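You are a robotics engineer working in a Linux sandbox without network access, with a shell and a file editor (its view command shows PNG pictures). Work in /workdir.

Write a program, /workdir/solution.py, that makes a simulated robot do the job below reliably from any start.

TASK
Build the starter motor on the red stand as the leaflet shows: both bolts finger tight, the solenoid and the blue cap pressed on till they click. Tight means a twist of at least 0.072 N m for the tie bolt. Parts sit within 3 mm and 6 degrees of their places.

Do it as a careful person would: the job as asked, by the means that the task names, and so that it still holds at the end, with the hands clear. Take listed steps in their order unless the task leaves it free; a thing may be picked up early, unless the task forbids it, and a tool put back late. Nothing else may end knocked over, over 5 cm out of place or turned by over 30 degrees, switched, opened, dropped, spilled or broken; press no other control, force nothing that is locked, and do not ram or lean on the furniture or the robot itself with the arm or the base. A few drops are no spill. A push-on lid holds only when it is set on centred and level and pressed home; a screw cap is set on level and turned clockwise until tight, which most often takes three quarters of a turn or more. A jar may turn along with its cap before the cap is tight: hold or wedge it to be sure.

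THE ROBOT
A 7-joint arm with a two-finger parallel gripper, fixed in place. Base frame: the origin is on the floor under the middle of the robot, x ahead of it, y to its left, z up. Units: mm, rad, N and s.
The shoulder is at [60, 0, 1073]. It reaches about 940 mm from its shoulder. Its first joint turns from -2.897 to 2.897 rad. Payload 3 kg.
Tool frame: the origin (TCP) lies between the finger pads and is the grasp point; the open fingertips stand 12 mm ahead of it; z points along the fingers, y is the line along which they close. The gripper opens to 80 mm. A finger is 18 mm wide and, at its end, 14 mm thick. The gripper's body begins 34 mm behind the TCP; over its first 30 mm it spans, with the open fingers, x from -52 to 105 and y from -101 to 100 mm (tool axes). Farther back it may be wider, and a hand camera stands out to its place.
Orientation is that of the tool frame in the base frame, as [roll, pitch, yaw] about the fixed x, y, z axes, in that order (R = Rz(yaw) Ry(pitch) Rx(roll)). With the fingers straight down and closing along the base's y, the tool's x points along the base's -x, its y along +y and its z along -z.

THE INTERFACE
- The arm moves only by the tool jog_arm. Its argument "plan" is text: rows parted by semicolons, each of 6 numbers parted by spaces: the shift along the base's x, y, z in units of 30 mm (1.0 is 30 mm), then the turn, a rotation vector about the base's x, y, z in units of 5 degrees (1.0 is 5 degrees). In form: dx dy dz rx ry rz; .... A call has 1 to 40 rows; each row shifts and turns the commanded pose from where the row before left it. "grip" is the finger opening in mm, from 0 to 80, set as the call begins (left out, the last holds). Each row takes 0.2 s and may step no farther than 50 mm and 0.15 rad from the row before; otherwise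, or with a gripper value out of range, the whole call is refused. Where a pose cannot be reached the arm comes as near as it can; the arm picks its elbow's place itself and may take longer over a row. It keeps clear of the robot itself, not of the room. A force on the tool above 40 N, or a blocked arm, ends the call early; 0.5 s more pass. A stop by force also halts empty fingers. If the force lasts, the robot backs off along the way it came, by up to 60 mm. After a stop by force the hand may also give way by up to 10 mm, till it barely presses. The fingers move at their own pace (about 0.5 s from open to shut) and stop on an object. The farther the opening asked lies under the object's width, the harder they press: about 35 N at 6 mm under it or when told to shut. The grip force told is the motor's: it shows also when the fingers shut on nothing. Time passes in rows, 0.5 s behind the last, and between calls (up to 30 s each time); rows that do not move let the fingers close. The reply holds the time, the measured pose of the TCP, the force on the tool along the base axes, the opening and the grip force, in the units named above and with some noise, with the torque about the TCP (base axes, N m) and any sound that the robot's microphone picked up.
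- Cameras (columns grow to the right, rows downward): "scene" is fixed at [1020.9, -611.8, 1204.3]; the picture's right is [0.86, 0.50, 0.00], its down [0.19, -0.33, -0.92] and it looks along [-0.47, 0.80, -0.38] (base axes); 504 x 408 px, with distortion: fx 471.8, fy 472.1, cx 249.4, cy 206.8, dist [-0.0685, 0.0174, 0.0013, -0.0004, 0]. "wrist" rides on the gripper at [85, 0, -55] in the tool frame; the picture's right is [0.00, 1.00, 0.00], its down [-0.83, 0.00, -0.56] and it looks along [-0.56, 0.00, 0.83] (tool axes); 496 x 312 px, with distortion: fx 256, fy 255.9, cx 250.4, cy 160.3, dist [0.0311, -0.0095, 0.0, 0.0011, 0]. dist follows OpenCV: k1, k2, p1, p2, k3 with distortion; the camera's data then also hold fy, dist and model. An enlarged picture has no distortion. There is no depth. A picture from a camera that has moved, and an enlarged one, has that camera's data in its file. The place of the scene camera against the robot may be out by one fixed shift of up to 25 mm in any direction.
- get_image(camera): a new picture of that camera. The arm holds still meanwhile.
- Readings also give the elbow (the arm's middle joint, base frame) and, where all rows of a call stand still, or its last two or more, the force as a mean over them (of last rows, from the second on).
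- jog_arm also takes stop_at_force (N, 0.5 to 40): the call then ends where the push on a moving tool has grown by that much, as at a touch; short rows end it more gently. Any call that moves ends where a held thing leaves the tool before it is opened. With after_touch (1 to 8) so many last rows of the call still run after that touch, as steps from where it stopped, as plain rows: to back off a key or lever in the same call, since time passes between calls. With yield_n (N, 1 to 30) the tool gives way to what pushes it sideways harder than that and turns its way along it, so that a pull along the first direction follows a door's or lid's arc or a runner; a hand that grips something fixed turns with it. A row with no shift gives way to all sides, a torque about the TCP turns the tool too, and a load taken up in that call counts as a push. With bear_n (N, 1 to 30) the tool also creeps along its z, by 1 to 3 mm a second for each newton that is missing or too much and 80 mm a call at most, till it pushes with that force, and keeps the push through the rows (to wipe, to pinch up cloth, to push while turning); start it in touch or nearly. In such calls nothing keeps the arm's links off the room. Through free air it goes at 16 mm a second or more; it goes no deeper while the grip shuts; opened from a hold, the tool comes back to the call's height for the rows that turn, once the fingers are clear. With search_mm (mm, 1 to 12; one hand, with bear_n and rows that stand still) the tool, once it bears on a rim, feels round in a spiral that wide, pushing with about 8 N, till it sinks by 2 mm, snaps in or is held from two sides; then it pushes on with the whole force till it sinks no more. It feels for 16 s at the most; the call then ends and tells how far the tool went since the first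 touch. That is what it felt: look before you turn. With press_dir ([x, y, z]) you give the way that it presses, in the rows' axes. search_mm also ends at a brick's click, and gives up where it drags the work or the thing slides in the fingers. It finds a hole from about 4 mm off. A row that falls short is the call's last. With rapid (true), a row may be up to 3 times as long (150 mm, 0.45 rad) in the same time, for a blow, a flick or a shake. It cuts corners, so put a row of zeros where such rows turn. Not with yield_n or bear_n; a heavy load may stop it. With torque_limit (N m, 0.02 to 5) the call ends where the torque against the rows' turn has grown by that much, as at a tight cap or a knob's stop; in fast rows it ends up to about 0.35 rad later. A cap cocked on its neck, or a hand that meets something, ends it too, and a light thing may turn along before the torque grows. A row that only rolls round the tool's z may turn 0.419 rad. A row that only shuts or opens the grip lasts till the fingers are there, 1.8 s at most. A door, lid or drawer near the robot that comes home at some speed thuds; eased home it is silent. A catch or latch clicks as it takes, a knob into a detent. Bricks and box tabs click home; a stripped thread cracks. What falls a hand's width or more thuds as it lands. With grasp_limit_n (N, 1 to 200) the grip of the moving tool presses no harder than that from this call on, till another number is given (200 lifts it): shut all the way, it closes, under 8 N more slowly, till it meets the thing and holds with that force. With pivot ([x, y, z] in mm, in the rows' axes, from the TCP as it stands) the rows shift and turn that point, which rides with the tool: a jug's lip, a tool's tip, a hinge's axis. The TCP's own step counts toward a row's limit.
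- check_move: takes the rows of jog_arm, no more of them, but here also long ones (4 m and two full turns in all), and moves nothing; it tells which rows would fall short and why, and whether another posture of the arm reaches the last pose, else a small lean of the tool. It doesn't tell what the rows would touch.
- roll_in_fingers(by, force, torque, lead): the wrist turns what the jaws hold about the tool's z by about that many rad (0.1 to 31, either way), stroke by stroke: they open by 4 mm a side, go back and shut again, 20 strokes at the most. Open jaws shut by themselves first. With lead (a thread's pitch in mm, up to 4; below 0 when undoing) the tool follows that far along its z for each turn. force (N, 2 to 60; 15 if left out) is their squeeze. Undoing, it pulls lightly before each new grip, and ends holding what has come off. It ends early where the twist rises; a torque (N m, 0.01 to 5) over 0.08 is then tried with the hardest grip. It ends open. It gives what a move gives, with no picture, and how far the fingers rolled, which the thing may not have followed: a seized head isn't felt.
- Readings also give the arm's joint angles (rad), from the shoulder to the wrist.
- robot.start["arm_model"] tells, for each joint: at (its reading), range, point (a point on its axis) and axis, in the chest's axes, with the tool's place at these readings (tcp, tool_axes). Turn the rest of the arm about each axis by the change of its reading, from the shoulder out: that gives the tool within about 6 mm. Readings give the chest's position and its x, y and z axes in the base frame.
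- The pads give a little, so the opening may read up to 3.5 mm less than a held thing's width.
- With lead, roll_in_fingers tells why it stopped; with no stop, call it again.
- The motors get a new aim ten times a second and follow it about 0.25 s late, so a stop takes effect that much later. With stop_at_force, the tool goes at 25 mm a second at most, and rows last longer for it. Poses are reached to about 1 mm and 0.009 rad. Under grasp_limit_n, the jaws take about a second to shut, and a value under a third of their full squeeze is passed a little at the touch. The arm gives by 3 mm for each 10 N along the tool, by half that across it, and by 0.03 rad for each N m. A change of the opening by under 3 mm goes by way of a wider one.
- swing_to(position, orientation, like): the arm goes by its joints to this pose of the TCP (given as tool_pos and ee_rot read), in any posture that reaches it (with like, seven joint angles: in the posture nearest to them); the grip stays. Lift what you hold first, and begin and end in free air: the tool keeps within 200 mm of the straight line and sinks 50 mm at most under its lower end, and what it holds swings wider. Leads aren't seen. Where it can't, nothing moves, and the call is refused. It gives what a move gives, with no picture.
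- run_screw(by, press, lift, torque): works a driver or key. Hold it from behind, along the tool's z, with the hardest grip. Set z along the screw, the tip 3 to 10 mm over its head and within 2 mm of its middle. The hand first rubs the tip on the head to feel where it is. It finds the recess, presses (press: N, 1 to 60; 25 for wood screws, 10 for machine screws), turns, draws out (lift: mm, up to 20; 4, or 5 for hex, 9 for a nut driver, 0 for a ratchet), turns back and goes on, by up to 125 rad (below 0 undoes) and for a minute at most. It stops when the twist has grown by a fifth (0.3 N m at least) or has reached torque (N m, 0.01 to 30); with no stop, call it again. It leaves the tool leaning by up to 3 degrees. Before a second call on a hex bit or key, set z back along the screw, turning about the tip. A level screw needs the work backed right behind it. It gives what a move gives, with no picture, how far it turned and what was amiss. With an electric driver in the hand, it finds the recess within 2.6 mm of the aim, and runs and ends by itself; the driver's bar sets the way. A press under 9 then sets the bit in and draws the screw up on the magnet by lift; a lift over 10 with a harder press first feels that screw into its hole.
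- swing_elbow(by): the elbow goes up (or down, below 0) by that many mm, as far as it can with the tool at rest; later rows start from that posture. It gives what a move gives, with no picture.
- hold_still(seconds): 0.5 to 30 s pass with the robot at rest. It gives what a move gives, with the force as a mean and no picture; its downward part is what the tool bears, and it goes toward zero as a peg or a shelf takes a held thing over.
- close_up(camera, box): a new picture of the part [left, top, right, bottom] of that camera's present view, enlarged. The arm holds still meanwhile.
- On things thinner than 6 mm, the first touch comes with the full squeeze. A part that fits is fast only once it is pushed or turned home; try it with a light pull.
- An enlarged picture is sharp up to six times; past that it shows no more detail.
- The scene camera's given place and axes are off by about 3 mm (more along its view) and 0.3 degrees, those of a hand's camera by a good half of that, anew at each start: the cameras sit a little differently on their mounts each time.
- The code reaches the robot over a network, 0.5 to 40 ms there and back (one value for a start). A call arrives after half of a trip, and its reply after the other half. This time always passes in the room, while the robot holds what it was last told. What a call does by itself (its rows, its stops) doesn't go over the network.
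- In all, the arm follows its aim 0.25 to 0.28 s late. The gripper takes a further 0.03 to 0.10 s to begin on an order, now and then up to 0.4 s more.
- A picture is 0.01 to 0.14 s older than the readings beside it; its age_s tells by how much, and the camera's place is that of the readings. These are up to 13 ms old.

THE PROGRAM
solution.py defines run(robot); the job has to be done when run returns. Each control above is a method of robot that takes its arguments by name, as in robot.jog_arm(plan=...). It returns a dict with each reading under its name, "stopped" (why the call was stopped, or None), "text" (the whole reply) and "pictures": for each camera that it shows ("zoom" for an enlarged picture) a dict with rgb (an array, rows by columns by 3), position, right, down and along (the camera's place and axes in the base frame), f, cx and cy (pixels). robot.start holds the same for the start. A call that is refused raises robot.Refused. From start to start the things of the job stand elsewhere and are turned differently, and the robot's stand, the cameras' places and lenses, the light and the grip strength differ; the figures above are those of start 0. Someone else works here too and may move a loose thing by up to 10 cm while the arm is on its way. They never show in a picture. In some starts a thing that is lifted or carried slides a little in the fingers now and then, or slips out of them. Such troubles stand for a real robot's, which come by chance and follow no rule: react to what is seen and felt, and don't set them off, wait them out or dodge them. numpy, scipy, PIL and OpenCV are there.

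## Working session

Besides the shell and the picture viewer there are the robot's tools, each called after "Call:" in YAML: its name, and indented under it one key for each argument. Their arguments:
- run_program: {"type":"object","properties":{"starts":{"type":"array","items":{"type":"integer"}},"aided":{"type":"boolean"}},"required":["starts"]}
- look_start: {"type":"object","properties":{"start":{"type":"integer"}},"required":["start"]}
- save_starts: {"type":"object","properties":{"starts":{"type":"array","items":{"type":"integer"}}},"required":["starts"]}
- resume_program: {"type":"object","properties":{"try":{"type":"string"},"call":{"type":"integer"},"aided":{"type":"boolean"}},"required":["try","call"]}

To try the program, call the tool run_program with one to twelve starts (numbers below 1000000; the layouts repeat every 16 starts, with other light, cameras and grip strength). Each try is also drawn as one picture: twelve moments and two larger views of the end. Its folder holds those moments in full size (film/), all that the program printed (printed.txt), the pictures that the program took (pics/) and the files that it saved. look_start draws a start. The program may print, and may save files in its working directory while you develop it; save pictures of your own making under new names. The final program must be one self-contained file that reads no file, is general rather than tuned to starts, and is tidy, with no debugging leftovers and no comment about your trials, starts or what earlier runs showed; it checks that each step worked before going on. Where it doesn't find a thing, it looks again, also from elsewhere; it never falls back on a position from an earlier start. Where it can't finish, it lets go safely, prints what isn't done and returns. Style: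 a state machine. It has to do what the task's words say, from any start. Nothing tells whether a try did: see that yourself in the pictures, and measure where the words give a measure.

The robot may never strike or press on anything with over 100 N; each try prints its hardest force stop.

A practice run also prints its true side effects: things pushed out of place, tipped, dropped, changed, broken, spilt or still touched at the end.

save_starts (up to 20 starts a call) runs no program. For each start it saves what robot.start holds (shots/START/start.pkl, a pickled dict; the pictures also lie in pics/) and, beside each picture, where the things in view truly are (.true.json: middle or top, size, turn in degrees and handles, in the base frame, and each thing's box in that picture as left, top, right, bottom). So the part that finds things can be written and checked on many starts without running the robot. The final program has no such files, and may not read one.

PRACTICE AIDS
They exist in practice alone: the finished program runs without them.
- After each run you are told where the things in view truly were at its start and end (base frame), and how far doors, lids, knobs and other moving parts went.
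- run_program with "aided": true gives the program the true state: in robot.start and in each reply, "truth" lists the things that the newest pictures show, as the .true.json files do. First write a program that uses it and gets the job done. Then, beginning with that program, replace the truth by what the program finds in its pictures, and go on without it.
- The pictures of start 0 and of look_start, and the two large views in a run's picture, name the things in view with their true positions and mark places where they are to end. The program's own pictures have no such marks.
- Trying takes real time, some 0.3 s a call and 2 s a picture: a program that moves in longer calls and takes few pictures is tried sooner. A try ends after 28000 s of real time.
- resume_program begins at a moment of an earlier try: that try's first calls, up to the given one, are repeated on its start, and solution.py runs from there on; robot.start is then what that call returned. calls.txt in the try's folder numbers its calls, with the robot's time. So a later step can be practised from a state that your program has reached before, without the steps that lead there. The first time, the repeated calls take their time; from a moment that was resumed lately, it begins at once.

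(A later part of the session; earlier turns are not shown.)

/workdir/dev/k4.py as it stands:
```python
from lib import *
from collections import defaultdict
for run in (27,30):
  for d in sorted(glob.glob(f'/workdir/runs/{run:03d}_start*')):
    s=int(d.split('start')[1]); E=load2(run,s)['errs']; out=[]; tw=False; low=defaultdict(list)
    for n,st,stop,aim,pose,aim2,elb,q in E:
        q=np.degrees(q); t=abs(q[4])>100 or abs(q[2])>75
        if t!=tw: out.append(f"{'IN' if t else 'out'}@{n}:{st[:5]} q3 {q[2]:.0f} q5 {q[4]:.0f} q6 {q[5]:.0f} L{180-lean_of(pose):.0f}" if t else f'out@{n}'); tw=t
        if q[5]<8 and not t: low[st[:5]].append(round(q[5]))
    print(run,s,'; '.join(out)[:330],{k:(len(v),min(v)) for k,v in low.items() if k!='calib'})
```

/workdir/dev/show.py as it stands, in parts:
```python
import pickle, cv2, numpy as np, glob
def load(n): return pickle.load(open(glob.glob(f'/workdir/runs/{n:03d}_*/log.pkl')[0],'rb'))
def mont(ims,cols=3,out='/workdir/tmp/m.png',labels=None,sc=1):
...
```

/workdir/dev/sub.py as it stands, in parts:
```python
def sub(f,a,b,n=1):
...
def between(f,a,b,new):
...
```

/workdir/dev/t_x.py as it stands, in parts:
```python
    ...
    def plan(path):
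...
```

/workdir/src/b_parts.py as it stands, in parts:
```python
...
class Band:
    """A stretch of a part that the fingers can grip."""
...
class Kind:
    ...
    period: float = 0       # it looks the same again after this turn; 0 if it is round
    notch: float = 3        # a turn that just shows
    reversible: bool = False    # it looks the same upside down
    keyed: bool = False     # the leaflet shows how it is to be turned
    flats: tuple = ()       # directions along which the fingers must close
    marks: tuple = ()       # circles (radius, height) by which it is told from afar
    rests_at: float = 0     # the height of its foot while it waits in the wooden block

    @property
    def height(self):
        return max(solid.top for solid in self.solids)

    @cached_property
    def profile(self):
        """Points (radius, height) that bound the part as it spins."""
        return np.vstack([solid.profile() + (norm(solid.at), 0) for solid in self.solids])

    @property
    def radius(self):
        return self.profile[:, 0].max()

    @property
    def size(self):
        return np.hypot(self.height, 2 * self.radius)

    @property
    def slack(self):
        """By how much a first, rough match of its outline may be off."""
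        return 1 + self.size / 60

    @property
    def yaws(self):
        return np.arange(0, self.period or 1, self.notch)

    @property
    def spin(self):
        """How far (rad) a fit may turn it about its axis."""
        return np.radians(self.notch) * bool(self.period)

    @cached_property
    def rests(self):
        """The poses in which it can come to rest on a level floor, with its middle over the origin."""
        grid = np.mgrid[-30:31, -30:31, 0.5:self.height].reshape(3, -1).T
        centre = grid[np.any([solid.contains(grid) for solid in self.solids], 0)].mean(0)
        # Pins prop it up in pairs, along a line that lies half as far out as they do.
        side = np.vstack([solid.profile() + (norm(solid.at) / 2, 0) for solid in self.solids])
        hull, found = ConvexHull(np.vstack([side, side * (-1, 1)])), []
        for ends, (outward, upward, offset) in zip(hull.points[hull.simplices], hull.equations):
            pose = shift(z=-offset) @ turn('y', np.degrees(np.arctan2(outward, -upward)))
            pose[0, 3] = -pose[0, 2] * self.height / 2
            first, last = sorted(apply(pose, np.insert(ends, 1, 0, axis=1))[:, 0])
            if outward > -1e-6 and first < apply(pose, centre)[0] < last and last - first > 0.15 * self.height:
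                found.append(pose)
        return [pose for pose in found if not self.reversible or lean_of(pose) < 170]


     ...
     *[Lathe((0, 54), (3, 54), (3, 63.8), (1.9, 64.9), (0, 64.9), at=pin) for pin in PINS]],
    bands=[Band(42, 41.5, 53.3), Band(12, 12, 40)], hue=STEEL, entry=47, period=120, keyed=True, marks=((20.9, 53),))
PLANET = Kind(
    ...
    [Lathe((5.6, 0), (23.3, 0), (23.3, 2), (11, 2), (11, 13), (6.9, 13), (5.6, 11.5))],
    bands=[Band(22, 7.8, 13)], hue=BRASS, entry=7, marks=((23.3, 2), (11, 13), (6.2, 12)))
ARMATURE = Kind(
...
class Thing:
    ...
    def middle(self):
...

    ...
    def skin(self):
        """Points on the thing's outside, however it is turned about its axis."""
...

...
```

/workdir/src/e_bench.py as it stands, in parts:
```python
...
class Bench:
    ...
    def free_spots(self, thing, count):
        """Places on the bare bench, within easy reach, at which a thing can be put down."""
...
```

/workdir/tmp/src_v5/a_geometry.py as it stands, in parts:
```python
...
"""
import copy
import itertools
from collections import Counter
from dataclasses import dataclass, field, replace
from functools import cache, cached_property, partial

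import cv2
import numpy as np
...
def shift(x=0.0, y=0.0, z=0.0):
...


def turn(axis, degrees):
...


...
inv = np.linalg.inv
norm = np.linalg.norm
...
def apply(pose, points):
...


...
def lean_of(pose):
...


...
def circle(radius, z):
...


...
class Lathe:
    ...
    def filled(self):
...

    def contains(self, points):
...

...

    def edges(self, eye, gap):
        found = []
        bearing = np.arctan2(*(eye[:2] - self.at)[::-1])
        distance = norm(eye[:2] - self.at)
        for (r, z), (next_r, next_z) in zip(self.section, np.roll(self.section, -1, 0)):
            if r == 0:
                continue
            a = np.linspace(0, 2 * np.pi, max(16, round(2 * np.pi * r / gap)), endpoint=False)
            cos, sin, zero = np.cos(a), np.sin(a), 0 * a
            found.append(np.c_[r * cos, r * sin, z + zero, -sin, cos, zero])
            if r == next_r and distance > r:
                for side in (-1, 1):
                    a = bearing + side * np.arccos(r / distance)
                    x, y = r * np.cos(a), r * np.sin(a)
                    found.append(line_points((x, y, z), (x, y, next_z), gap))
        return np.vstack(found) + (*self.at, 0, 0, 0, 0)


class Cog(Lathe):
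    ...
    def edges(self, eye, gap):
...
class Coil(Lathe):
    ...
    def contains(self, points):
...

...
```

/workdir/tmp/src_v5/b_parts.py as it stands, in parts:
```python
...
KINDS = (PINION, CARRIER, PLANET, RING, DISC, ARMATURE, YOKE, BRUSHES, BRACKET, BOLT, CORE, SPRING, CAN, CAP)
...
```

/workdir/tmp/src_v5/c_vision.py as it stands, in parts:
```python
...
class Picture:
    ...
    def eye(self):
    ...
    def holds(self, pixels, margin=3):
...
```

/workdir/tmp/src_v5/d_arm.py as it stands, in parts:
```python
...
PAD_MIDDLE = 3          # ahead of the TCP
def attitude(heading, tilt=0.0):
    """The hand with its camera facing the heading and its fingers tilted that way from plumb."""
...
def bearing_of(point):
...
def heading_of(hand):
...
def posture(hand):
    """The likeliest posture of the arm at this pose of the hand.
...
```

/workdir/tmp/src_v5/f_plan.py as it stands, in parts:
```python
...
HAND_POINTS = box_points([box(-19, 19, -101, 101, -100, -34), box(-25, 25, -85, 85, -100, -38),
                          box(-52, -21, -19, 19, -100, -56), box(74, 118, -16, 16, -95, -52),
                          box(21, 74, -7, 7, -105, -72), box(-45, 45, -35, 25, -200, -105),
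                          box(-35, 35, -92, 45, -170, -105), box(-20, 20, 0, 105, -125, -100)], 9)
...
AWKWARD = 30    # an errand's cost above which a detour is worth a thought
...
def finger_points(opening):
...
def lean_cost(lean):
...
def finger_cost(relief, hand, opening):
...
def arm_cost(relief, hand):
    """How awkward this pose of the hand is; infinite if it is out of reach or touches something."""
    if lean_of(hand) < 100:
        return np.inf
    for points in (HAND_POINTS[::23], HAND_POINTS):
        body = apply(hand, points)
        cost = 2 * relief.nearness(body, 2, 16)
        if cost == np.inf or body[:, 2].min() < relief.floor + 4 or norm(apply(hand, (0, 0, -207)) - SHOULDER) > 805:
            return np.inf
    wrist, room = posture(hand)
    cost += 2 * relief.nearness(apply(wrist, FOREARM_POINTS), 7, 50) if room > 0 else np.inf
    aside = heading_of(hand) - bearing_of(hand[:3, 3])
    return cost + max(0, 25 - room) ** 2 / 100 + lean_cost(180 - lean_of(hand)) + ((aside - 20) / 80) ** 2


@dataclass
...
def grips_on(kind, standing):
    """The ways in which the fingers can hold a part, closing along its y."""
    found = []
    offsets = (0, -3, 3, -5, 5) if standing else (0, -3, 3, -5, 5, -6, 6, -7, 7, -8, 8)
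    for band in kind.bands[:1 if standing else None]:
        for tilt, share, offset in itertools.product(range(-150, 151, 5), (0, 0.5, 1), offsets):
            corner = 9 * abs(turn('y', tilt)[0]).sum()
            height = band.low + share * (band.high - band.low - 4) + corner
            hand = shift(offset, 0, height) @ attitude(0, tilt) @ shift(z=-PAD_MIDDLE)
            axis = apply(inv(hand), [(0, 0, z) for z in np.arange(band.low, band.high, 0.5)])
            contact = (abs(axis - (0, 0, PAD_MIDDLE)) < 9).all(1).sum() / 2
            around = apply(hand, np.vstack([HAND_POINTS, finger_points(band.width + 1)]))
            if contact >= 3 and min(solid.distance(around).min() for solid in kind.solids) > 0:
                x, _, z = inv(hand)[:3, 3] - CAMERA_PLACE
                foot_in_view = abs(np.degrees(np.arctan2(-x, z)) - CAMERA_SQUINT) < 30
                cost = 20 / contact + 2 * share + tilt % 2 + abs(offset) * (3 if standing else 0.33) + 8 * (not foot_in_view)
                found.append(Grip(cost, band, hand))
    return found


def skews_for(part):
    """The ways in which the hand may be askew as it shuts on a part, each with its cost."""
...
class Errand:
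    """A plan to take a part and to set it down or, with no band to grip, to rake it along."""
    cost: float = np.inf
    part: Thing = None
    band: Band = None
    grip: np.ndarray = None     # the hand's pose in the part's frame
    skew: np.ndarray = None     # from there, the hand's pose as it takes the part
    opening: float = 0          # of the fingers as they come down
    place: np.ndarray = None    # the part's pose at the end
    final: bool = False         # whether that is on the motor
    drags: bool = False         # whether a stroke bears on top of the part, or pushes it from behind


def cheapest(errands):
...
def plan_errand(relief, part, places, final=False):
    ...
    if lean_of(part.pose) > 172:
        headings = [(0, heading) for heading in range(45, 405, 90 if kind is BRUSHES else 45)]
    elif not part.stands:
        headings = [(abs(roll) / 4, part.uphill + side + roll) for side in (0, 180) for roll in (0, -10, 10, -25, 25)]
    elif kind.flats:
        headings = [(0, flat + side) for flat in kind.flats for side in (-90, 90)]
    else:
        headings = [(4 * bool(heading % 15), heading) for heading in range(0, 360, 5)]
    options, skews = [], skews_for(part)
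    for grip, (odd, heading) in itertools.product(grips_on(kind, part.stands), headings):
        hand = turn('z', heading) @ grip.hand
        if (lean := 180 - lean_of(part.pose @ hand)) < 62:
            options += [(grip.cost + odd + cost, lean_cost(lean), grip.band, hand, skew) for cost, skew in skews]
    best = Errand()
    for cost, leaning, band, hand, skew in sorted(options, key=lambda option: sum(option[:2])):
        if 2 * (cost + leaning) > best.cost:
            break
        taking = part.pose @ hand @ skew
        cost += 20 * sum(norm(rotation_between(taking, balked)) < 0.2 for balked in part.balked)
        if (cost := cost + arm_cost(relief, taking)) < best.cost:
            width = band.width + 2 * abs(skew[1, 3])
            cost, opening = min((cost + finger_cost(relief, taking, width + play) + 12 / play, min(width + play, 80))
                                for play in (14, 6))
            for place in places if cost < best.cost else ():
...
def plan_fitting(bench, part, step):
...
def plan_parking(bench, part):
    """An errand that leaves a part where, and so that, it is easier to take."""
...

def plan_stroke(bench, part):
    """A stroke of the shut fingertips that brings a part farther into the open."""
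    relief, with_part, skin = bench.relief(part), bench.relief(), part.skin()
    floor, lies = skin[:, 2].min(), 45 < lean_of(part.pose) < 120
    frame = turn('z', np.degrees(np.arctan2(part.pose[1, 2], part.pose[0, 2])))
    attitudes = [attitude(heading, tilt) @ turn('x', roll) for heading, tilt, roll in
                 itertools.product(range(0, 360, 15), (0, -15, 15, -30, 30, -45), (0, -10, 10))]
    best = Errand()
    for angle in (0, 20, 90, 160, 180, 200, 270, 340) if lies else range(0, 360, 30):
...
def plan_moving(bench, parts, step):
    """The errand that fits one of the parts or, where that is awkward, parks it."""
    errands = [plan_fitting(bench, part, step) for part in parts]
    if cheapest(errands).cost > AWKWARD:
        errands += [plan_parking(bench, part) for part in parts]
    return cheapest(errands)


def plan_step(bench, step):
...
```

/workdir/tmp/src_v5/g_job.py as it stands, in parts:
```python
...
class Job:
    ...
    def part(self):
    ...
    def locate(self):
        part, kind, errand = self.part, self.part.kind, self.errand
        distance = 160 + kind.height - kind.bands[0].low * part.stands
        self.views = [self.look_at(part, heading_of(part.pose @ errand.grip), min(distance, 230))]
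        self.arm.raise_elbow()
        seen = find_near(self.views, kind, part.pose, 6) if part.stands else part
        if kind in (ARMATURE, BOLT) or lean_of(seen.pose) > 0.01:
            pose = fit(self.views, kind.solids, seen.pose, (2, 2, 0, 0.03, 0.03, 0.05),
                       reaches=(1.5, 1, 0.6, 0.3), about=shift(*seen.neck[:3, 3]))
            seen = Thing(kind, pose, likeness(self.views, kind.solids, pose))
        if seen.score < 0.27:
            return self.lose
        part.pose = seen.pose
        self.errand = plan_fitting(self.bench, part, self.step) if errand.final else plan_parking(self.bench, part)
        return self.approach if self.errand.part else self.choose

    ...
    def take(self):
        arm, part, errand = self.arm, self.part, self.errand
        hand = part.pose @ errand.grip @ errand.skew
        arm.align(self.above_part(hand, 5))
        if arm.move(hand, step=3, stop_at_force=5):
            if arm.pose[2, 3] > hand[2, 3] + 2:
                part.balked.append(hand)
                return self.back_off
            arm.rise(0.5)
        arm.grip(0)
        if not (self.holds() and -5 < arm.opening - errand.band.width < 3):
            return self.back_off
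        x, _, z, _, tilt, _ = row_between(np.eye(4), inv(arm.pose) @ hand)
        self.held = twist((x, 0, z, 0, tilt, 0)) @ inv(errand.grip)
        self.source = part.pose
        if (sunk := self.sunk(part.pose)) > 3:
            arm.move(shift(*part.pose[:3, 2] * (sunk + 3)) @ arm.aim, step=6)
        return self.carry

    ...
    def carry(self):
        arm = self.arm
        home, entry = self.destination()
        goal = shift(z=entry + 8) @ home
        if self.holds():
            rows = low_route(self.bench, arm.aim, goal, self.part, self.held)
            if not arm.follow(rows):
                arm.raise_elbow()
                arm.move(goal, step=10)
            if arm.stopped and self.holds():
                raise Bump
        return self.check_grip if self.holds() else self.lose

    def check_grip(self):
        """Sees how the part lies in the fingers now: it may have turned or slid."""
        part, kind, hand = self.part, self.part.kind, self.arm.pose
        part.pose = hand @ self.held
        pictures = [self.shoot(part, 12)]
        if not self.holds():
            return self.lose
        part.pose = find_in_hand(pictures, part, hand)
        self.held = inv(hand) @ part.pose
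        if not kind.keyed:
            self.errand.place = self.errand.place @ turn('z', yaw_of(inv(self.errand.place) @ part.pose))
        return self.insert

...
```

```bash
cd /workdir/dev && sed -i 's/for run in (27,30):/for run in map(int,sys.argv[1:]):/; s/  for d in sorted(glob.glob(f.\/workdir\/runs\/{run:03d}_start\*.)):/  for d in sorted(x[:-8] for x in glob.glob(f"\/workdir\/runs\/{run:03d}_start*\/log.pkl")):/' k4.py && python3 k4.py 31 27 | cut -c1-260; ls; python3 - <<'E'
import pickle,glob
f=sorted(glob.glob('/workdir/shots/*/start.pkl'))[0]; d=pickle.load(open(f,'rb')); print(d['arm_model'])
E
```

```text
31 80 IN@268:carry q3 96 q5 7 q6 34 L38; out@270 {'appro': (1, 3), 'take': (4, -1)}
31 81  {}
31 82 IN@485:carry q3 47 q5 -165 q6 -34 L42; out@490 {'inser': (1, 4), 'relea': (2, 4), 'inspe': (1, 7), 'appro': (1, -11), 'take': (5, -13), 'carry': (1, -33), 'let_g': (2, -33)}
31 83  {'appro': (1, -8), 'take': (4, -11)}
31 84  {}
31 86 IN@500:carry q3 81 q5 -31 q6 60 L35; out@501 {'appro': (1, -8), 'take': (4, -10)}
31 87  {}
31 88 IN@540:carry q3 85 q5 -37 q6 42 L40; out@541 {'appro': (1, -9), 'take': (4, -11)}
31 92  {}
31 94  {'take': (1, 8)}
31 95  {'appro': (3, -10), 'take': (14, -15), 'carry': (1, -21), 'lose': (2, -21), 'inser': (5, 5), 'relea': (1, 5)}
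27 48 IN@350:carry q3 97 q5 -10 q6 34 L36; out@354; IN@358:inspe q3 77 q5 -12 q6 30 L40; out@359 {'appro': (1, 5), 'take': (5, 1)}
27 49  {'appro': (1, 0), 'take': (6, -4)}
27 51  {}
27 53  {}
27 54  {}
27 55 IN@498:carry q3 76 q5 -22 q6 57 L35; out@499 {'take': (2, 6)}
27 56  {}
27 58  {'appro': (1, 3), 'take': (5, 0)}
27 59  {'take': (2, 5)}
27 60  {'appro': (1, 5), 'take': (3, 0)}
27 61  {'appro': (2, 5), 'take': (13, 2)}
27 62 IN@22:surve q3 105 q5 21 q6 97 L20; out@349 {}
base.py
benches.pkl
benches2.pkl
build.sh
cal.py
cal6.pkl
cal6_0.99.pkl
cal6_1.0.pkl
cal6_1.01.pkl
cal6b.pkl
cal8_0.pkl
cal8_12.pkl
cal8_13.pkl
cal8_2.pkl
cal8_3.pkl
cal8_4.pkl
cal8_6.pkl
cal8_7.pkl
dims.py
ds.py
e1.py
e2.py
e3.py
e4.py
e5.py
e6.py
e7.py
e8.py
ex.py
exlib.py
k2.py
k3.py
k4.py
kin.py
l.sh
lib.py
m1.py
maps.py
mkb.py
mkb2.py
mkb3.py
mkex.py
mkin.py
mksv.py
mo.py
mont.py
p1.py
p2.py
p3.py
p4.py
p5.py
p6.py
proto.py
q.py
q1.py
q2.py
q3.py
rect.py
resume.py
rp.py
s.sh
sheet.py
show.py
snap.py
sub.py
sv.py
t1.py
t2.py
t3.py
t_collect.py
t_drop.py
t_log.py
t_settle.py
t_stand.py
t_survey.py
t_x.py
v.py
vv.py
w.sh
world.py
{'at': [-0.34348, -0.45832, -0.03822, 2.55953, -0.01955, 1.04004, -0.36792], 'range': [[-2.86234, 2.86234], [-1.72788, 1.72788], [-2.86234, 2.86234], [0.10472, 3.03687], [-2.86234, 2.86234], [-0.57596, 3.12414], [-3.64774, 2.07694]], 'point': [[60.0, 0.0, 0.0], [60.0, 0.0, 0.0], [-71.6, 47.1, 283.4], [-3.1, 19.2, 319.9], [344.3, -116.4, 196.6], [344.3, -116.4, 196.6], [426.4, -148.0, 89.6]], 'axis': [[0.0, 0.0, 1.0], [0.3368, 0.9416, 0.0], [-0.4166, 0.149, 0.8968], [0.3688, 0.9294, 0.0169], [0.8048, -0.3101, -0.5061], [0.3596, 0.9331, 0.0], [0.0, 0.0, -1.0]], 'slides': [False, False, False, False, False, False, False], 'tcp': [426.4, -148.0, -10.4], 'tool_axes': [[-1.0,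 0.0, 0.0], [0.0, 1.0, 0.0], [0.0, 0.0, -1.0]]}
```

```bash
cd /workdir && cat > dev/h1.py <<'E'
import glob,re,sys,collections
low=collections.defaultdict(list)
for run in map(int,sys.argv[1:]):
  for f in sorted(glob.glob(f'/workdir/runs/{run:03d}_start*/log.txt')):
    L=open(f).read().split('\n')
    for i,l in enumerate(L):
        if l.startswith('CHECK_GRIP'):
            S=[]
            for m in L[i+1:i+8]:
                if re.match('[A-Z]',m): break
                if m.startswith('  see') and 'grip[' in m: S.append((float(m.split(']')[1].split()[0]),m.split('grip[')[1][:-1],m.split('[')[1].split(']')[0]))
            if not S: continue
            k=l.split(' call')[0][11:]; low[k].append(S[0][0]); b=max(S); g=list(map(float,S[0][1].split()))
            if abs(g[2])>2.5 or b[0]>S[0][0]+0.04: print(f[14:25],k,'pic',S[0][2],S[0][0],S[0][1],'| best',b[:2] if b is not S[0] else '')
for k,v in low.items(): print(k,len(v),sorted(v)[:4],sorted(v)[len(v)//2])
E
python3 dev/h1.py 22 23 24 25 26 27 30 31 | cut -c1-170
```

```text
023_start25 planet gear pic 34 0.12 0.39 0.30 -0.27 0.15 0.04 0.34 | best (0.59, '-1.11 0.47 -0.29 0.10 0.09 0.04')
023_start25 field yoke pic 64 0.24 0.37 0.11 -0.66 0.23 0.09 -0.15 | best (0.67, '0.78 -0.35 4.34 0.15 0.35 -0.15')
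023_start4/ bearing disc pic 46 0.61 0.48 0.74 -0.40 -0.08 0.01 -0.10 | best (0.7, '-0.49 0.75 0.43 -0.28 -0.00 -0.10')
023_start4/ brush ring pic 64 0.29 -1.70 0.33 -0.20 -0.06 0.25 0.32 | best (0.41, '-5.40 0.16 2.67 0.08 -2.17 -0.25')
023_start4/ solenoid can pic 116 0.45 -0.73 -0.44 1.24 -0.15 -0.11 -0.10 | best (0.65, '-3.16 -0.10 2.35 -0.25 -0.16 0.09')
024_start32 pinion drive pic 10 0.44 -1.14 -0.11 1.26 -0.20 -0.20 0.26 | best (0.68, '-0.88 0.05 1.72 -0.16 -0.26 0.26')
024_start34 pinion drive pic 16 0.62 3.19 0.53 7.14 0.15 -0.72 0.39 | best 
024_start34 planet carrier pic 22 0.71 -0.09 0.89 2.77 0.25 -0.24 0.71 | best 
024_start38 planet gear pic 34 0.25 1.20 -0.58 -0.64 -0.03 0.17 0.05 | best (0.38, '-1.79 -0.61 2.72 -0.21 12.48 -0.05')
024_start38 ring gear pic 40 0.58 -0.99 -0.51 -7.54 0.08 0.27 0.13 | best 
024_start43 planet gear pic 28 0.23 -0.18 0.19 0.03 -0.15 -0.13 0.66 | best (0.59, '-0.73 0.24 1.63 -0.17 -0.31 0.38')
024_start44 planet carrier pic 16 0.31 0.45 0.96 0.97 0.26 0.33 -5.86 | best (0.42, '-0.08 0.74 1.76 0.35 0.31 0.01')
024_start44 planet gear pic 28 0.22 0.88 0.75 1.03 0.16 0.02 -0.00 | best (0.29, '4.35 0.97 -0.81 0.21 11.96 0.42')
024_start44 planet gear pic 29 0.16 4.37 0.93 -0.79 0.12 11.98 0.30 | best (0.44, '5.61 1.02 -3.05 0.32 24.85 0.45')
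024_start44 planet gear pic 30 0.41 5.54 0.92 -3.13 0.30 24.97 0.36 | best (0.45, '5.47 0.96 -4.34 0.24 18.71 0.28')
026_start15 return spring pic 112 0.25 1.06 1.34 1.79 0.02 -0.02 -0.01 | best (0.41, '-3.66 -0.01 -6.38 0.01 18.02 -0.02')
026_start15 return spring pic 113 0.37 -4.79 1.42 -7.10 -0.00 18.02 0.00 | best (0.52, '-8.53 0.03 -4.80 0.01 3.70 -0.02')
027_start49 return spring pic 97 0.47 -4.26 -0.44 5.64 -3.86 0.21 4.61 | best 
027_start54 brush ring pic 54 0.39 -0.22 0.24 -0.37 0.04 0.02 -0.11 | best (0.53, '-2.24 0.03 1.07 0.09 0.39 -0.08')
027_start54 return spring pic 93 0.44 -3.26 0.89 3.30 -1.94 -0.19 2.30 | best 
027_start55 return spring pic 95 0.72 5.40 0.17 4.23 -7.69 -0.71 -9.19 | best 
027_start59 field yoke pic 59 0.79 -0.64 -0.20 2.72 -0.05 -0.29 -0.02 | best 
027_start62 tie bolt pic 65 0.35 0.60 -0.77 1.11 -0.21 -0.02 -18.08 | best (0.41, '-4.49 -0.16 5.44 3.40 -7.49 -24.22')
030_start64 pinion drive pic 21 0.4 1.70 0.98 -1.50 -0.01 0.13 -0.01 | best (0.48, '-3.72 0.23 2.71 0.03 10.16 0.10')
030_start66 return spring pic 116 0.55 2.24 -0.97 2.66 4.55 -0.30 7.79 | best 
030_start71 armature pic 56 0.4 3.58 0.62 1.49 0.02 0.07 -0.02 | best (0.61, '-0.38 0.04 3.72 -0.04 -5.21 0.04')
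030_start73 field yoke pic 49 0.66 -0.78 0.49 5.16 -0.04 -0.03 -0.00 | best 
030_start73 tie bolt pic 97 0.31 2.37 -1.20 -0.31 -5.58 0.11 2.27 | best (0.53, '-1.31 1.40 6.87 12.01 -7.92 -4.17')
030_start79 ring gear pic 42 0.53 0.11 0.36 6.05 0.09 0.14 0.03 | best 
031_start80 field yoke pic 49 0.64 2.37 -1.24 3.28 0.05 -0.08 -0.04 | best 
031_start80 solenoid can pic 110 0.39 -1.10 -2.20 3.20 -0.00 0.03 -0.29 | best (0.82, '-0.97 -0.95 1.85 0.11 -9.28 -0.24')
031_start81 return spring pic 99 0.48 -5.57 -0.31 6.33 8.42 0.79 -8.46 | best 
031_start81 blue cap pic 109 0.7 0.59 0.07 11.81 -0.02 0.06 0.00 | best 
031_start83 pinion drive pic 9 0.66 -0.09 -1.02 -2.77 -0.12 -0.02 -0.00 | best 
031_start84 planet carrier pic 14 0.18 -0.33 1.41 11.16 -0.03 0.07 -11.85 | best (0.3, '-5.63 0.12 15.21 4.53 -26.94 -10.05')
031_start84 planet carrier pic 15 0.18 -0.34 2.00 14.75 -0.06 0.08 -2.76 | best (0.37, '-5.72 1.44 12.28 5.12 -29.64 -10.24')
031_start92 tie bolt pic 96 0.63 -0.07 -0.34 5.43 -0.05 0.17 -5.93 | best 
031_start95 return spring pic 119 0.59 0.31 -0.45 2.57 1.51 0.22 2.57 | best 
pinion drive 54 [0.32, 0.4, 0.4, 0.44] 0.65
planet carrier 45 [0.18, 0.18, 0.31, 0.52] 0.65
planet gear 131 [0.12, 0.16, 0.19, 0.22] 0.62
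ring gear 37 [0.5, 0.51, 0.53, 0.58] 0.74
bearing disc 32 [0.5, 0.53, 0.56, 0.58] 0.65
armature 31 [0.4, 0.42, 0.43, 0.46] 0.51
field yoke 30 [0.24, 0.49, 0.64, 0.64] 0.69
brush ring 31 [0.29, 0.31, 0.32, 0.39] 0.5
rear bracket 33 [0.45, 0.47, 0.48, 0.54] 0.68
tie bolt 60 [0.31, 0.35, 0.44, 0.52] 0.6
solenoid core 28 [0.43, 0.54, 0.6, 0.61] 0.67
return spring 25 [0.25, 0.25, 0.37, 0.44] 0.59
solenoid can 31 [0.39, 0.45, 0.56, 0.6] 0.77
blue cap 15 [0.63, 0.66, 0.67, 0.68] 0.7
```

```bash
cd /workdir && for f in runs/030_start66 runs/030_start79; do grep -B3 "pop" $f/log.txt | cut -c1-150; done; grep -h -A6 "^PRESS" runs/031*/log.txt runs/027*/log.txt | grep -E "PRESS|stop_at_force': 4|jog_arm 8 " | sed -E 's/ (t|p|w|g|cpu|real|call)=(\[[^]]*\]|\S+)//g; s/jog_arm|stopped in row|\{[^}]*\}//g' | tr -s ' ' | tr '\n' ' ' | sed 's/PRESS/\nPRESS/g' | cut -c1-170
```

```text
    #724 jog_arm 4 {} t=1866.9 p=[498.0, 464.6, 914.5] F=[0.6, 0.6, 0.4] w=57.5 g=0.0 
    #725 jog_arm 20 {'stop_at_force': 5} t=1871.4 p=[498.6, 464.8, 863.5] F=[-1.0, 0.2, -0.7] w=57.5 g=0.0 
    #726 jog_arm 2 {'grip': 0.0} t=1873.1 p=[497.6, 464.0, 862.5] F=[-2.5, -3.8, 0.7] w=43.8 g=34.3 heard: snap
    #727 jog_arm 12 {} t=1876.1 p=[497.8, 466.2, 911.7] F=[0.1, 0.6, -3.5] w=43.8 g=33.7 heard: pop
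    #728 jog_arm 4 {} t=1795.2 p=[678.8, -22.7, 913.9] F=[0.7, 0.2, 0.0] w=58.0 g=0.0 
    #729 jog_arm 20 {'stop_at_force': 5} t=1799.7 p=[678.6, -23.0, 865.2] F=[0.4, 1.2, 0.5] w=58.0 g=0.1 
    #730 jog_arm 2 {'grip': 0.0} t=1800.8 p=[680.3, -22.9, 865.2] F=[3.6, -0.7, 0.4] w=43.8 g=30.0 heard: snap
    #731 jog_arm 12 {} t=1803.8 p=[678.7, -22.9, 913.2] F=[0.2, -0.8, -3.5] w=43.8 g=30.3 heard: pop

PRESS solenoid can  #548 20 F=[0.1, -0.3, 0.0] heard: snap | 6: TOUCH  #549 8 F=[-1.7, 2.2, 11.6]  
PRESS blue cap 
PRESS solenoid can  #564 20 F=[-0.4, -0.3, 0.6] heard: snap | 8: TOUCH  #565 8 F=[-3.9, -2.3, 12.7]  
PRESS blue cap  #589 20 F=[-0.5, -0.2, 0.9] heard: snap | 10: TOUCH  #590 8 F=[-2.7, -3.0, 12.8]  
PRESS solenoid can  #535 20 F=[0.6, 1.0, 0.1] heard: snap | 8: TOUCH  #536 8 F=[-4.5, 1.9, 13.5]  
PRESS blue cap  #559 20 F=[-0.9, -0.6, 0.9] heard: snap | 9: TOUCH  #560 8 F=[-4.5, -0.5, 12.7]  
PRESS solenoid can  #578 20 F=[-1.1, 0.1, 1.6] 8: TOUCH  #579 8 F=[-4.0, -2.4, 13.1] heard: snap 
PRESS blue cap 
PRESS solenoid can  #672 20 F=[0.9, -0.7, -0.1] stops so far: 1, the hardest at 40 N | 7: TOUCH  #673 8 F=[-3.4, 1.4, 13.3] heard: snap | stops so far: 1, the hardest at 
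PRESS blue cap 
PRESS solenoid can  #573 20 F=[-0.2, -0.4, 0.7] heard: snap | 8: TOUCH  #574 8 F=[-5.5, -0.5, 13.9]  
PRESS solenoid can  #601 20 F=[0.2, -0.2, 0.2] 5: TOUCH  #602 8 F=[-2.9, 1.5, 11.6] heard: snap 
PRESS blue cap  #627 20 F=[-0.4, -0.3, 0.8] heard: snap | 9: TOUCH  #628 8 F=[-4.8, -0.8, 16.0]  
PRESS solenoid can  #655 20 F=[-0.3, 0.5, 1.2] 7: TOUCH  #656 8 F=[-3.9, 1.7, 13.9] heard: snap 
PRESS blue cap  #684 20 F=[-0.8, 0.1, 0.1] heard: snap | 8: TOUCH  #685 8 F=[-6.9, 0.7, 13.4]  
PRESS solenoid can  #531 20 F=[-0.2, -0.5, 0.7] 8: TOUCH  #532 8 F=[-5.2, 0.9, 14.2] heard: snap 
PRESS blue cap  #554 20 F=[1.1, 0.1, 1.0] 8: TOUCH  #555 8 F=[-2.3, -0.3, 9.2] heard: snap 
PRESS solenoid can  #480 20 F=[-0.8, 0.2, 0.0] heard: snap | 7: TOUCH  #481 8 F=[-5.0, 1.4, 12.0]  
PRESS blue cap  #506 20 F=[-0.2, 0.0, 0.5] 10: TOUCH  #507 8 F=[-2.6, 0.2, 10.7] heard: snap 
PRESS solenoid can  #513 20 F=[0.3, 0.3, 0.2] heard: snap | 8: TOUCH  #514 8 F=[-2.4, -3.7, 13.3]  
PRESS blue cap  #537 20 F=[0.3, 0.2, -0.3] 9: TOUCH  #538 8 F=[-2.2, -2.6, 12.3] heard: snap 
PRESS solenoid can  #550 20 F=[-0.3, 0.0, -0.9] heard: snap | 8: TOUCH  #551 8 F=[-2.3, -1.0, 15.2]  
PRESS blue cap 
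```

```bash
cd /workdir/dev && cat p6.py maps.py sub.py resume.py mkb3.py; grep -n "shoulders" ../src/*.py *.py | cut -c1-120
```

```text
from p1 import *
rng=np.random.default_rng(int(sys.argv[1])); N=int(sys.argv[2]); idx=list(map(int,sys.argv[3:]))
def at_step(l,i):
    b=first_bench(l)
    for st in LEAFLET[:i]:
        t=next(t for t in b.loose if t.kind is st.kind); t.pose=b.stand@shift(*st.seat); b.loose.remove(t); b.fitted.append(t)
    return b
for i in idx:
  st=LEAFLET[i]; k=st.kind
  for rest in [r for r in k.rests if lean_of(r)>1]:
    for _ in range(N):
        l=rng.integers(16); b=at_step(l,i); t=next(t for t in b.loose if t.kind is k); p0=t.pose[:3,3].copy(); R=b.relief(t)
        while True:
            p=p0+(b.stand[:3,3]-p0)*rng.random()+rng.normal(size=3)*60; p[2]=b.height
            t.pose=shift(*p)@turn('z',rng.random()*360)@rest@turn('z',rng.random()*360 if k is not CARRIER else 30)
            if R.height_at(t.skin()).max()<0.5: break
        out=f'{k.name} L{l} lean {lean_of(rest):.0f} at {apply(inv(b.stand),t.middle)[:2].round()} dir {yaw_of(inv(b.stand)@t.pose@turn("y",-90)):.0f}:'; t0=time.time()
        for _ in range(4):
            e=plan_step(b,st)
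            if not e.part: out+=' NONE'; break
            e.part.parked+=bool(e.band); out+=f' [{"fit" if e.final else "park "+e.part.kind.name[-5:]+str(round(lean_of(e.place))) if e.band else ("drag" if e.drags else "push")+str((inv(b.stand)@(e.place-e.part.pose))[:2,3].round())} c{e.cost:.0f} w{e.band and e.band.width} z{e.grip[2,3]:.0f} {180-lean_of(e.part.pose@e.grip):.0f}>{180-lean_of(e.place@e.grip):.0f}]'
            e.part.pose=e.place
            if e.final or round(lean_of(e.place),1) in (70,62,95): break
        print(out,round(time.time()-t0),flush=True)
from snap import *
RUNS={0:(24,32),1:(23,17),2:(24,34),3:(24,35),4:(23,4),5:(24,37),6:(24,38),7:(24,39),8:(24,40),9:(23,25),10:(24,42),11:(24,43),12:(24,44),13:(24,45)}
KN={k.name:k for k in KINDS}
def first_bench(l):
    S,B,L,C=pickle.load(open('/workdir/dev/benches2.pkl','rb'))[l]; b=Bench(S); b.block=B; b.clutter=C; b.loose=[Thing(KN[n],T) for n,T in L]; return b
def draw(b,sc=0.42):
    X=np.stack(np.broadcast_arrays(np.arange(-520,660,1/sc)[None],np.arange(339,-260,-1/sc)[:,None],0),-1)
    h=-b.relief().gap(apply(b.stand,X),0)
    im=cv2.applyColorMap(np.clip(h*1.3,0,255).astype(np.uint8),cv2.COLORMAP_TURBO)[...,::-1].copy()
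    for t in b.loose:
        p=apply(inv(b.stand),t.pose[:3,3]); 
        if t.kind not in(BOLT,ARMATURE): cv2.putText(im,t.kind.name.split()[-1][:4] if t.kind not in (RING,BRUSHES) else t.kind.name[:4],(int((p[0]+520)*sc)+5,int((339-p[1])*sc)),0,0.35,(255,255,255),1)
    im[-1]=255; im[:,-1]=255
    return im
if __name__=='__main__':
    B={l:first_bench(l) for l in range(16)}
    mont([draw(b,0.32) for b in B.values()],4,labels=[f'{l} sh={apply(inv(b.stand),SHOULDER)[:2].round()} n={len(b.loose)}' for l,b in B.items()])
def sub(f,a,b,n=1):
    f='/workdir/'+f; s=open(f).read(); assert s.count(a)>=1,(f,a); open(f,'w').write(s.replace(a,b) if n==0 else s.replace(a,b,n))
A,B,C,D,E,F,G=[f'src/{n}.py' for n in 'a_geometry b_parts c_vision d_arm e_bench f_plan g_job'.split()]
def between(f,a,b,new):
    f='/workdir/'+f; s=open(f).read(); i=s.index(a); j=s.index(b,i) if b else len(s); open(f,'w').write(s[:i]+new+s[j:])
"""resume.py RUN START CALL [state] [stopstate stepsleft]: builds solution.py that goes on from that snapshot"""
import sys,pickle,zlib,base64,subprocess,glob
run,start,call=map(int,sys.argv[1:4]); st=sys.argv[4] if len(sys.argv)>4 and sys.argv[4]!='-' else None
D=pickle.load(open(glob.glob(f'/workdir/runs/{run:03d}_start{start}*/log.pkl')[0],'rb')); d=D['snaps'][call]; d['outlooks']=D['outlooks']
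subprocess.run('/workdir/dev/build.sh dev/t_log.py',shell=True)
s=open('/workdir/solution.py').read()
s=s.replace('RESUME = None',f'RESUME = ({call},{base64.b64encode(zlib.compress(pickle.dumps(d)))!r},{st!r})')
if len(sys.argv)>5: s=s.replace('STOP_AT = None',f'STOP_AT = ({sys.argv[5]!r},{sys.argv[6]})')
open('/workdir/solution.py','w').write(s); print(d['state'],d['steps'])
from exlib import *
out={}
for s in surveys():
    b,P=survey_case(s); b.find_clutter(P); out[s%16]=(b.stand,b.block,[(t.kind.name,t.pose) for t in b.loose],b.clutter)
pickle.dump(out,open('benches2.pkl','wb')); print({l:len(v[2]) for l,v in out.items()})
../src/a_geometry.py:114:    def shoulders(self):
../src/a_geometry.py:121:        outside = np.min([np.maximum(radii - r, heights - z) for r, z in self.shoulders], 0)
../src/a_geometry.py:126:        return np.vstack([self.section, self.shoulders])
../src/a_geometry.py:130:        return [np.vstack([circle(r, self.foot), circle(r, z)]) + (*self.at, 0) for r, z in sel
../src/a_geometry.py:156:        self.shoulders = np.array([(tip, height), (tip, 0)])
```

```bash
cd /workdir/dev && python3 - <<'E'
from sub import *
between(A,"    @cached_property\n    def shoulders","    def edges(self, eye, gap):\n        found = []\n        bearing",'''    @cached_property
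    def drums(self):
        """The cylinders (radius, foot, top) that make up the solid, with its hollows filled."""
        radii, heights = self.section.T
        widest = {(heights[radii >= r].min(), heights[radii >= r].max()): r for r in sorted(radii)}
        return [(r, foot, top) for (foot, top), r in widest.items()]

    def distance(self, points):
        radii, heights = norm(points[..., :2] - self.at, axis=-1), points[..., 2]
        return np.min([np.max([radii - r, foot - heights, heights - top], 0) for r, foot, top in self.drums], 0)

    def profile(self):
        """Points (radius, height) that bound the solid."""
        return np.array([(r, z) for r, *ends in self.drums for z in ends])

    def hulls(self):
        """Sets of points whose convex hulls make up the solid."""
        return [np.vstack([circle(r, foot), circle(r, top)]) + (*self.at, 0) for r, foot, top in self.drums]

''')
sub(A,"self.shoulders = np.array([(tip, height), (tip, 0)])","self.drums = [(tip, 0, height)]")
sub(B,'''    @cached_property
    def rests(self):''','''    @cached_property
    def flesh(self):
        """Points that fill the part."""
        grid = np.mgrid[-45:46:1.5, -45:46:1.5, 0.5:self.height].reshape(3, -1).T
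        return grid[np.any([solid.contains(grid) for solid in self.solids], 0)]

    def distance(self, points):
        return min(solid.distance(points).min() for solid in self.solids)

    @cached_property
    def rests(self):''')
sub(B,'''        grid = np.mgrid[-30:31, -30:31, 0.5:self.height].reshape(3, -1).T
        centre = grid[np.any([solid.contains(grid) for solid in self.solids], 0)].mean(0)
''','''        centre = self.flesh.mean(0)
''')
sub(B,"bands=[Band(42, 41.5, 53.3), Band(12, 12, 40)]","bands=[Band(42, 37.5, 53.3), Band(12, 2, 40)]")
sub(B,"bands=[Band(22, 7.8, 13)]","bands=[Band(22, 7.8, 13), Band(46.6, -4, 6)]")
sub(C,'''    @cached_property
    def hues(self):''','''    @property
    def hues(self):''')
sub(F,"min(solid.distance(around).min() for solid in kind.solids) > 0","kind.distance(around) > 0")
sub(A,"import copy\n","import copy\nimport heapq\n")
between(F,"    options, skews = [], skews_for(part)","        if 2 * (cost + leaning)",'''    options = []
    for grip, (odd, heading) in itertools.product(grips_on(kind, part.stands), headings):
        hand = turn('z', heading) @ grip.hand
        if (lean := 180 - lean_of(part.pose @ hand)) < 62:
            options.append((grip.cost + odd + lean_cost(lean), grip.cost + odd, grip.band, hand))
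    options.sort(key=itemgetter(0))

    def askew(extra, skew):
        return ((least + extra, cost + extra, band, hand, skew) for least, cost, band, hand in options)

    best = Errand()
    for least, cost, band, hand, skew in heapq.merge(*itertools.starmap(askew, skews_for(part)), key=itemgetter(0)):
''')
sub(F,"if 2 * (cost + leaning) > best.cost","if 2 * least > best.cost")
sub(A,"from functools import cache, cached_property, partial\n","from functools import cache, cached_property, partial\nfrom operator import attrgetter, itemgetter\n")
E
grep -n "\.hues" ../src/*.py | cut -c1-170; python3 - <<'E'
from lib import *
for k in KINDS: print(k.name,len(k.flesh),[round(lean_of(r)) for r in k.rests],[len(s.hulls()) for s in k.solids],k.flesh.mean(0).round(1))
for t in (-40,0,40):
    h=shift(500,300,800)@attitude(30,t); w,r=posture(h); print(t,r,w[:3,:3].T@h[:3,2])
E
```

```text
../src/c_vision.py:326:        brass = np.clip((picture.hues - bench_hue) @ (-0.5, 1), 0, 0.4)
../src/c_vision.py:463:    redness = picture.hues @ (1, -1.2)
../src/e_bench.py:137:        hues = [np.median(sample(p.hues, p.project(apply(thing.pose, points))), 0) for p in pictures]
../src/e_bench.py:239:            wooden = norm(cv2.blur(picture.hues, (5, 5)) - self.hue, axis=2) < 0.09
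pinion drive 14832 [180, 90, 0] [3, 1] [ 0.   0.  27.3]
planet carrier 7260 [72, 180, 0, 136] [4, 2, 2, 2] [ 0.  -0.  42.9]
planet gear 912 [0, 90] [1] [0. 0. 6.]
ring gear 18716 [0, 180, 90] [3] [ 0.   0.  20.8]
bearing disc 2844 [0, 180] [2] [0.  0.  4.3]
armature 29817 [90] [4, 1] [ 0.   0.  53.8]
field yoke 36792 [0, 90, 180] [1] [ 0.   0.  32.7]
brush ring 4268 [0, 180, 98] [1, 1, 1, 1, 1] [0.  0.  5.5]
rear bracket 24382 [0, 90, 180, 149] [4, 1, 1] [ 0.   0.  10.1]
tie bolt 1638 [89] [1, 1, 1] [ 0.   0.  86.4]
solenoid core 7820 [90, 0] [5] [ 0.   0.  22.3]
return spring 116 [0, 90] [1] [ 0.2  0.  10. ]
solenoid can 46680 [0, 180, 90] [3, 2, 1, 2, 1] [ 0.   0.  34.9]
blue cap 3358 [0, 180, 90] [2] [0. 0. 7.]
-40 48.26029108148524 [-0.13  0.    0.99]
0 50.0 [-0.91  0.    0.41]
40 -13.523674020340081 [-0.77 -0.   -0.64]
```

```bash
cd /workdir/dev && python3 - <<'E'
from sub import *
sub(F,'''    aside = heading_of(hand) - bearing_of(hand[:3, 3])
''','''    aside = heading_of(hand) - bearing_of(hand[:3, 3])
    bend = np.degrees(np.arctan2(wrist[:3, 2] @ hand[:3, 2], -wrist[:3, 0] @ hand[:3, 2]))
    cost += max(0, 15 - bend) / 2   # a straight wrist may flip over
''')
sub(F,'''    drags: bool = False ''','''    anyhow: bool = False        # whether the part is just grabbed, and may turn as the fingers shut
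    drags: bool = False ''')
sub(F,'''def plan_stroke(bench, part):''','''def pinches(part):
    """The ways in which the pads can pinch a part as it lies: cost, width, attitude and shift of the hand."""
    flesh = apply(part.pose, part.kind.flesh[::1 + len(part.kind.flesh) // 6000])
    for heading, tilt, roll in itertools.product(range(0, 360, 15), range(-45, 46, 15), (0, -12, 12)):
        frame = shift(*flesh.mean(0)) @ attitude(heading, tilt) @ turn('x', roll)
        x, y, z = apply(inv(frame), flesh).T
        sides = np.full((101, 101, 2), -99.0)   # how far the part reaches to either pad, in cells of 2 mm
        np.maximum.at(sides, tuple((np.array([x, z]) / 2 + 50.5).astype(int)), np.c_[y, -y])
        sides = cv2.dilate(sides, np.ones((9, 9)))
        widths = sides.sum(2)
        tapers = widths - cv2.erode(widths, cv2.getStructuringElement(cv2.MORPH_CROSS, (5, 5)))
        for i, j in np.argwhere((2 < widths) & (widths < 72) & (tapers < 2.5)):
            x, y, z = 2 * i - 100, sides[i, j, 0] - widths[i, j] / 2, 2 * j - 100
            if i % 2 == 0:
                cost = 3 * tapers[i, j] + np.hypot(x, y) / 2 + abs(z) / 4 + abs(roll) / 2 + abs(tilt) / 15
                yield cost, round(widths[i, j]) + 1, frame, (x, y, z - PAD_MIDDLE)


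def plan_grab(bench, part):
    """An errand that takes a part out of a tight spot as it lies, by whatever the fingers can get around."""
    relief, best = bench.relief(part), Errand()
    lying = shift(*-part.middle[:2], -part.skin()[:, 2].min()) @ part.pose
    lying = turn('z', -np.degrees(np.arctan2(lying[1, 2], lying[0, 2]))) @ lying
    places = [(abs(yaw) / 20, shift(*spot) @ turn('z', bearing_of(spot) + 135 + yaw) @ lying)
              for spot in bench.free_spots(part, 2) for yaw in range(-180, 180, 30)]
    for cost, width, frame, offset in sorted(pinches(part), key=itemgetter(0)):
        if 2 * cost > best.cost:
            break
        hand = frame @ shift(*offset)
        for opening in (min(width + play, 80) for play in (26, 16, 8)):
            total = cost + finger_cost(relief, hand, opening) + 20 / (opening - width)
            if total < best.cost and (total := total + arm_cost(relief, hand)) < best.cost:
                around = apply(hand, np.vstack([HAND_POINTS[::3], finger_points(opening)]))
                if part.kind.distance(apply(inv(part.pose), np.linspace(around, around + (0, 0, 40), 9))) > 1:
                    grip = inv(part.pose) @ hand
                    best = cheapest([best, *(
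                        Errand(total + turned + arm_cost(relief, place @ grip), part, Band(width, 0, 0), grip,
                               np.eye(4), opening, place, anyhow=True) for turned, place in places)])
    return replace(best, cost=best.cost + AWKWARD + 10 + 30 * part.parked)


def plan_stroke(bench, part):''')
sub(F,'''        errands += [plan_parking(bench, part) for part in parts]
    return cheapest(errands)''','''        errands += [plan_parking(bench, part) for part in parts]
    if cheapest(errands).cost > 2 * AWKWARD:
        errands += [plan_grab(bench, part) for part in parts if not part.stands]
    return cheapest(errands)''')
sub(G,'''        self.errand = plan_fitting(self.bench, part, self.step) if errand.final else plan_parking(self.bench, part)
''','''        plan = partial(plan_fitting, step=self.step) if errand.final else plan_grab if errand.anyhow else plan_parking
        self.errand = plan(self.bench, part)
''')
sub(G,"if not (self.holds() and -5 < arm.opening - errand.band.width < 3):","if not (self.holds() and (errand.anyhow or -5 < arm.opening - errand.band.width < 3)):")
sub(G,'''        return self.check_grip if self.holds() else self.lose
''','''        if not self.holds():
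            return self.lose
        return self.insert if self.errand.anyhow else self.check_grip
''')
E
sed -i 's/"park "+e.part.kind.name\[-5:\]/("grab " if e.anyhow else "park ")+e.part.kind.name[-5:]/' p6.py
python3 mkb3.py
(OMP_NUM_THREADS=1 python3 p6.py 1 3 1 6 > ../tmp/a.txt &  OMP_NUM_THREADS=1 python3 p6.py 1 8 7 14 > ../tmp/b.txt; wait); cat ../tmp/a.txt ../tmp/b.txt
```

```text
{0: 17, 1: 17, 3: 17, 5: 17, 6: 17, 7: 17, 8: 17, 10: 17, 11: 17, 12: 17, 13: 17, 14: 17, 2: 17, 4: 17, 9: 17, 15: 17}
planet carrier L7 lean 72 at [-96.  28.] dir -152: [fit c32 w42 z50 2>70] 4
planet carrier L8 lean 72 at [-106. -156.] dir -45: [park rrier72 c33 w12 z13 8>8] [fit c20 w42 z58 42>30] 7
planet carrier L0 lean 72 at [ 66. 140.] dir -125: [fit c34 w42 z58 28>45] 2
planet carrier L4 lean 180 at [-302.  -67.] dir 59: [park rrier95 c37 w12 z13 50>35] 15
planet carrier L0 lean 180 at [-15.  97.] dir -47: [grab rrier180 c48 w11 z30 15>15] [park rrier95 c54 w12 z13 45>40] 22
planet carrier L2 lean 180 at [-97.   7.] dir 34: [park rrier95 c53 w12 z12 30>55] 4
planet carrier L10 lean 136 at [-104.   93.] dir -64: [park rrier95 c54 w12 z30 22>22] 5
planet carrier L4 lean 136 at [-283.  -56.] dir -151: [park rrier72 c51 w12 z28 46>21] [fit c17 w42 z51 15>60] 8
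planet carrier L3 lean 136 at [  32. -193.] dir 177: [park rrier72 c36 w42 z47 36>28] [fit c16 w42 z52 42>30] 9
bearing disc L9 lean 180 at [  77. -215.] dir 29: [grab  disc180 c46 w47 z-3 15>15] [grab  disc180 c72 w47 z-1 0>0] [grab  disc180 c101 w47 z-1 0>0] [grab  disc180 c131 w47 z-1 0>0] 25
bearing disc L2 lean 180 at [ 128. -150.] dir 34: [grab  disc180 c42 w47 z-1 0>0] [grab  disc180 c71 w47 z-1 0>0] [grab  disc180 c101 w47 z-1 0>0] [grab  disc180 c131 w47 z-1 0>0] 10
bearing disc L15 lean 180 at [164.  23.] dir 127: [grab  disc180 c45 w47 z-1 0>0] [grab  disc180 c72 w47 z-1 0>0] [grab  disc180 c102 w47 z-1 0>0] [grab  disc180 c132 w47 z-1 0>0] 10
armature L7 lean 90 at [-128.  104.] dir 116: [grab ature90 c56 w53 z61 0>0] [fit c19 w42 z51 22>70] 12
armature L8 lean 90 at [  -5. -159.] dir 177: [fit c16 w24 z92 41>50] 3
armature L0 lean 90 at [-371.   74.] dir -133: [fit c17 w24 z92 60>30] 3
armature L3 lean 90 at [-110.   25.] dir 51: [grab ature90 c50 w53 z49 0>0] [fit c18 w42 z51 22>70] 9
armature L9 lean 90 at [-348.   55.] dir -97: [grab ature90 c75 w64 z61 15>15] [fit c14 w42 z51 20>70] 13
armature L15 lean 90 at [-231.  -88.] dir -75: [fit c18 w42 z49 10>80] 4
armature L6 lean 90 at [-315.  128.] dir -15: [grab ature90 c56 w55 z49 0>0] [fit c21 w24 z89 18>75] 9
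armature L12 lean 90 at [-97. -44.] dir -117: [fit c29 w24 z95 15>75] 3
return spring L3 lean 90 at [-68.  78.] dir 163: [park pring90 c66 w12 z25 10>10] [fit c33 w12 z21 15>75] 14
return spring L6 lean 90 at [-134.   10.] dir 78: [grab pring90 c76 w18 z10 15>15] [fit c26 w12 z22 20>70] 8
return spring L12 lean 90 at [-95.  71.] dir 124: [grab pring90 c67 w22 z12 0>0] [grab pring90 c81 w22 z10 0>0] [fit c35 w12 z22 20>70] 27
return spring L0 lean 90 at [-164.  -49.] dir 70: [grab pring90 c75 w14 z-2 0>0] [fit c24 w12 z21 15>75] 8
return spring L2 lean 90 at [-103.   19.] dir -136: [grab pring90 c64 w21 z9 0>0] [fit c30 w12 z21 15>75] 10
return spring L13 lean 90 at [-128.  -16.] dir 129: [grab pring90 c67 w20 z11 15>15] [fit c20 w12 z22 20>70] 7
return spring L2 lean 90 at [-137.  -58.] dir -3: [fit c28 w12 z21 15>75] 1
return spring L7 lean 90 at [ -85. -148.] dir 7: [fit c29 w12 z14 15>75] 2
```

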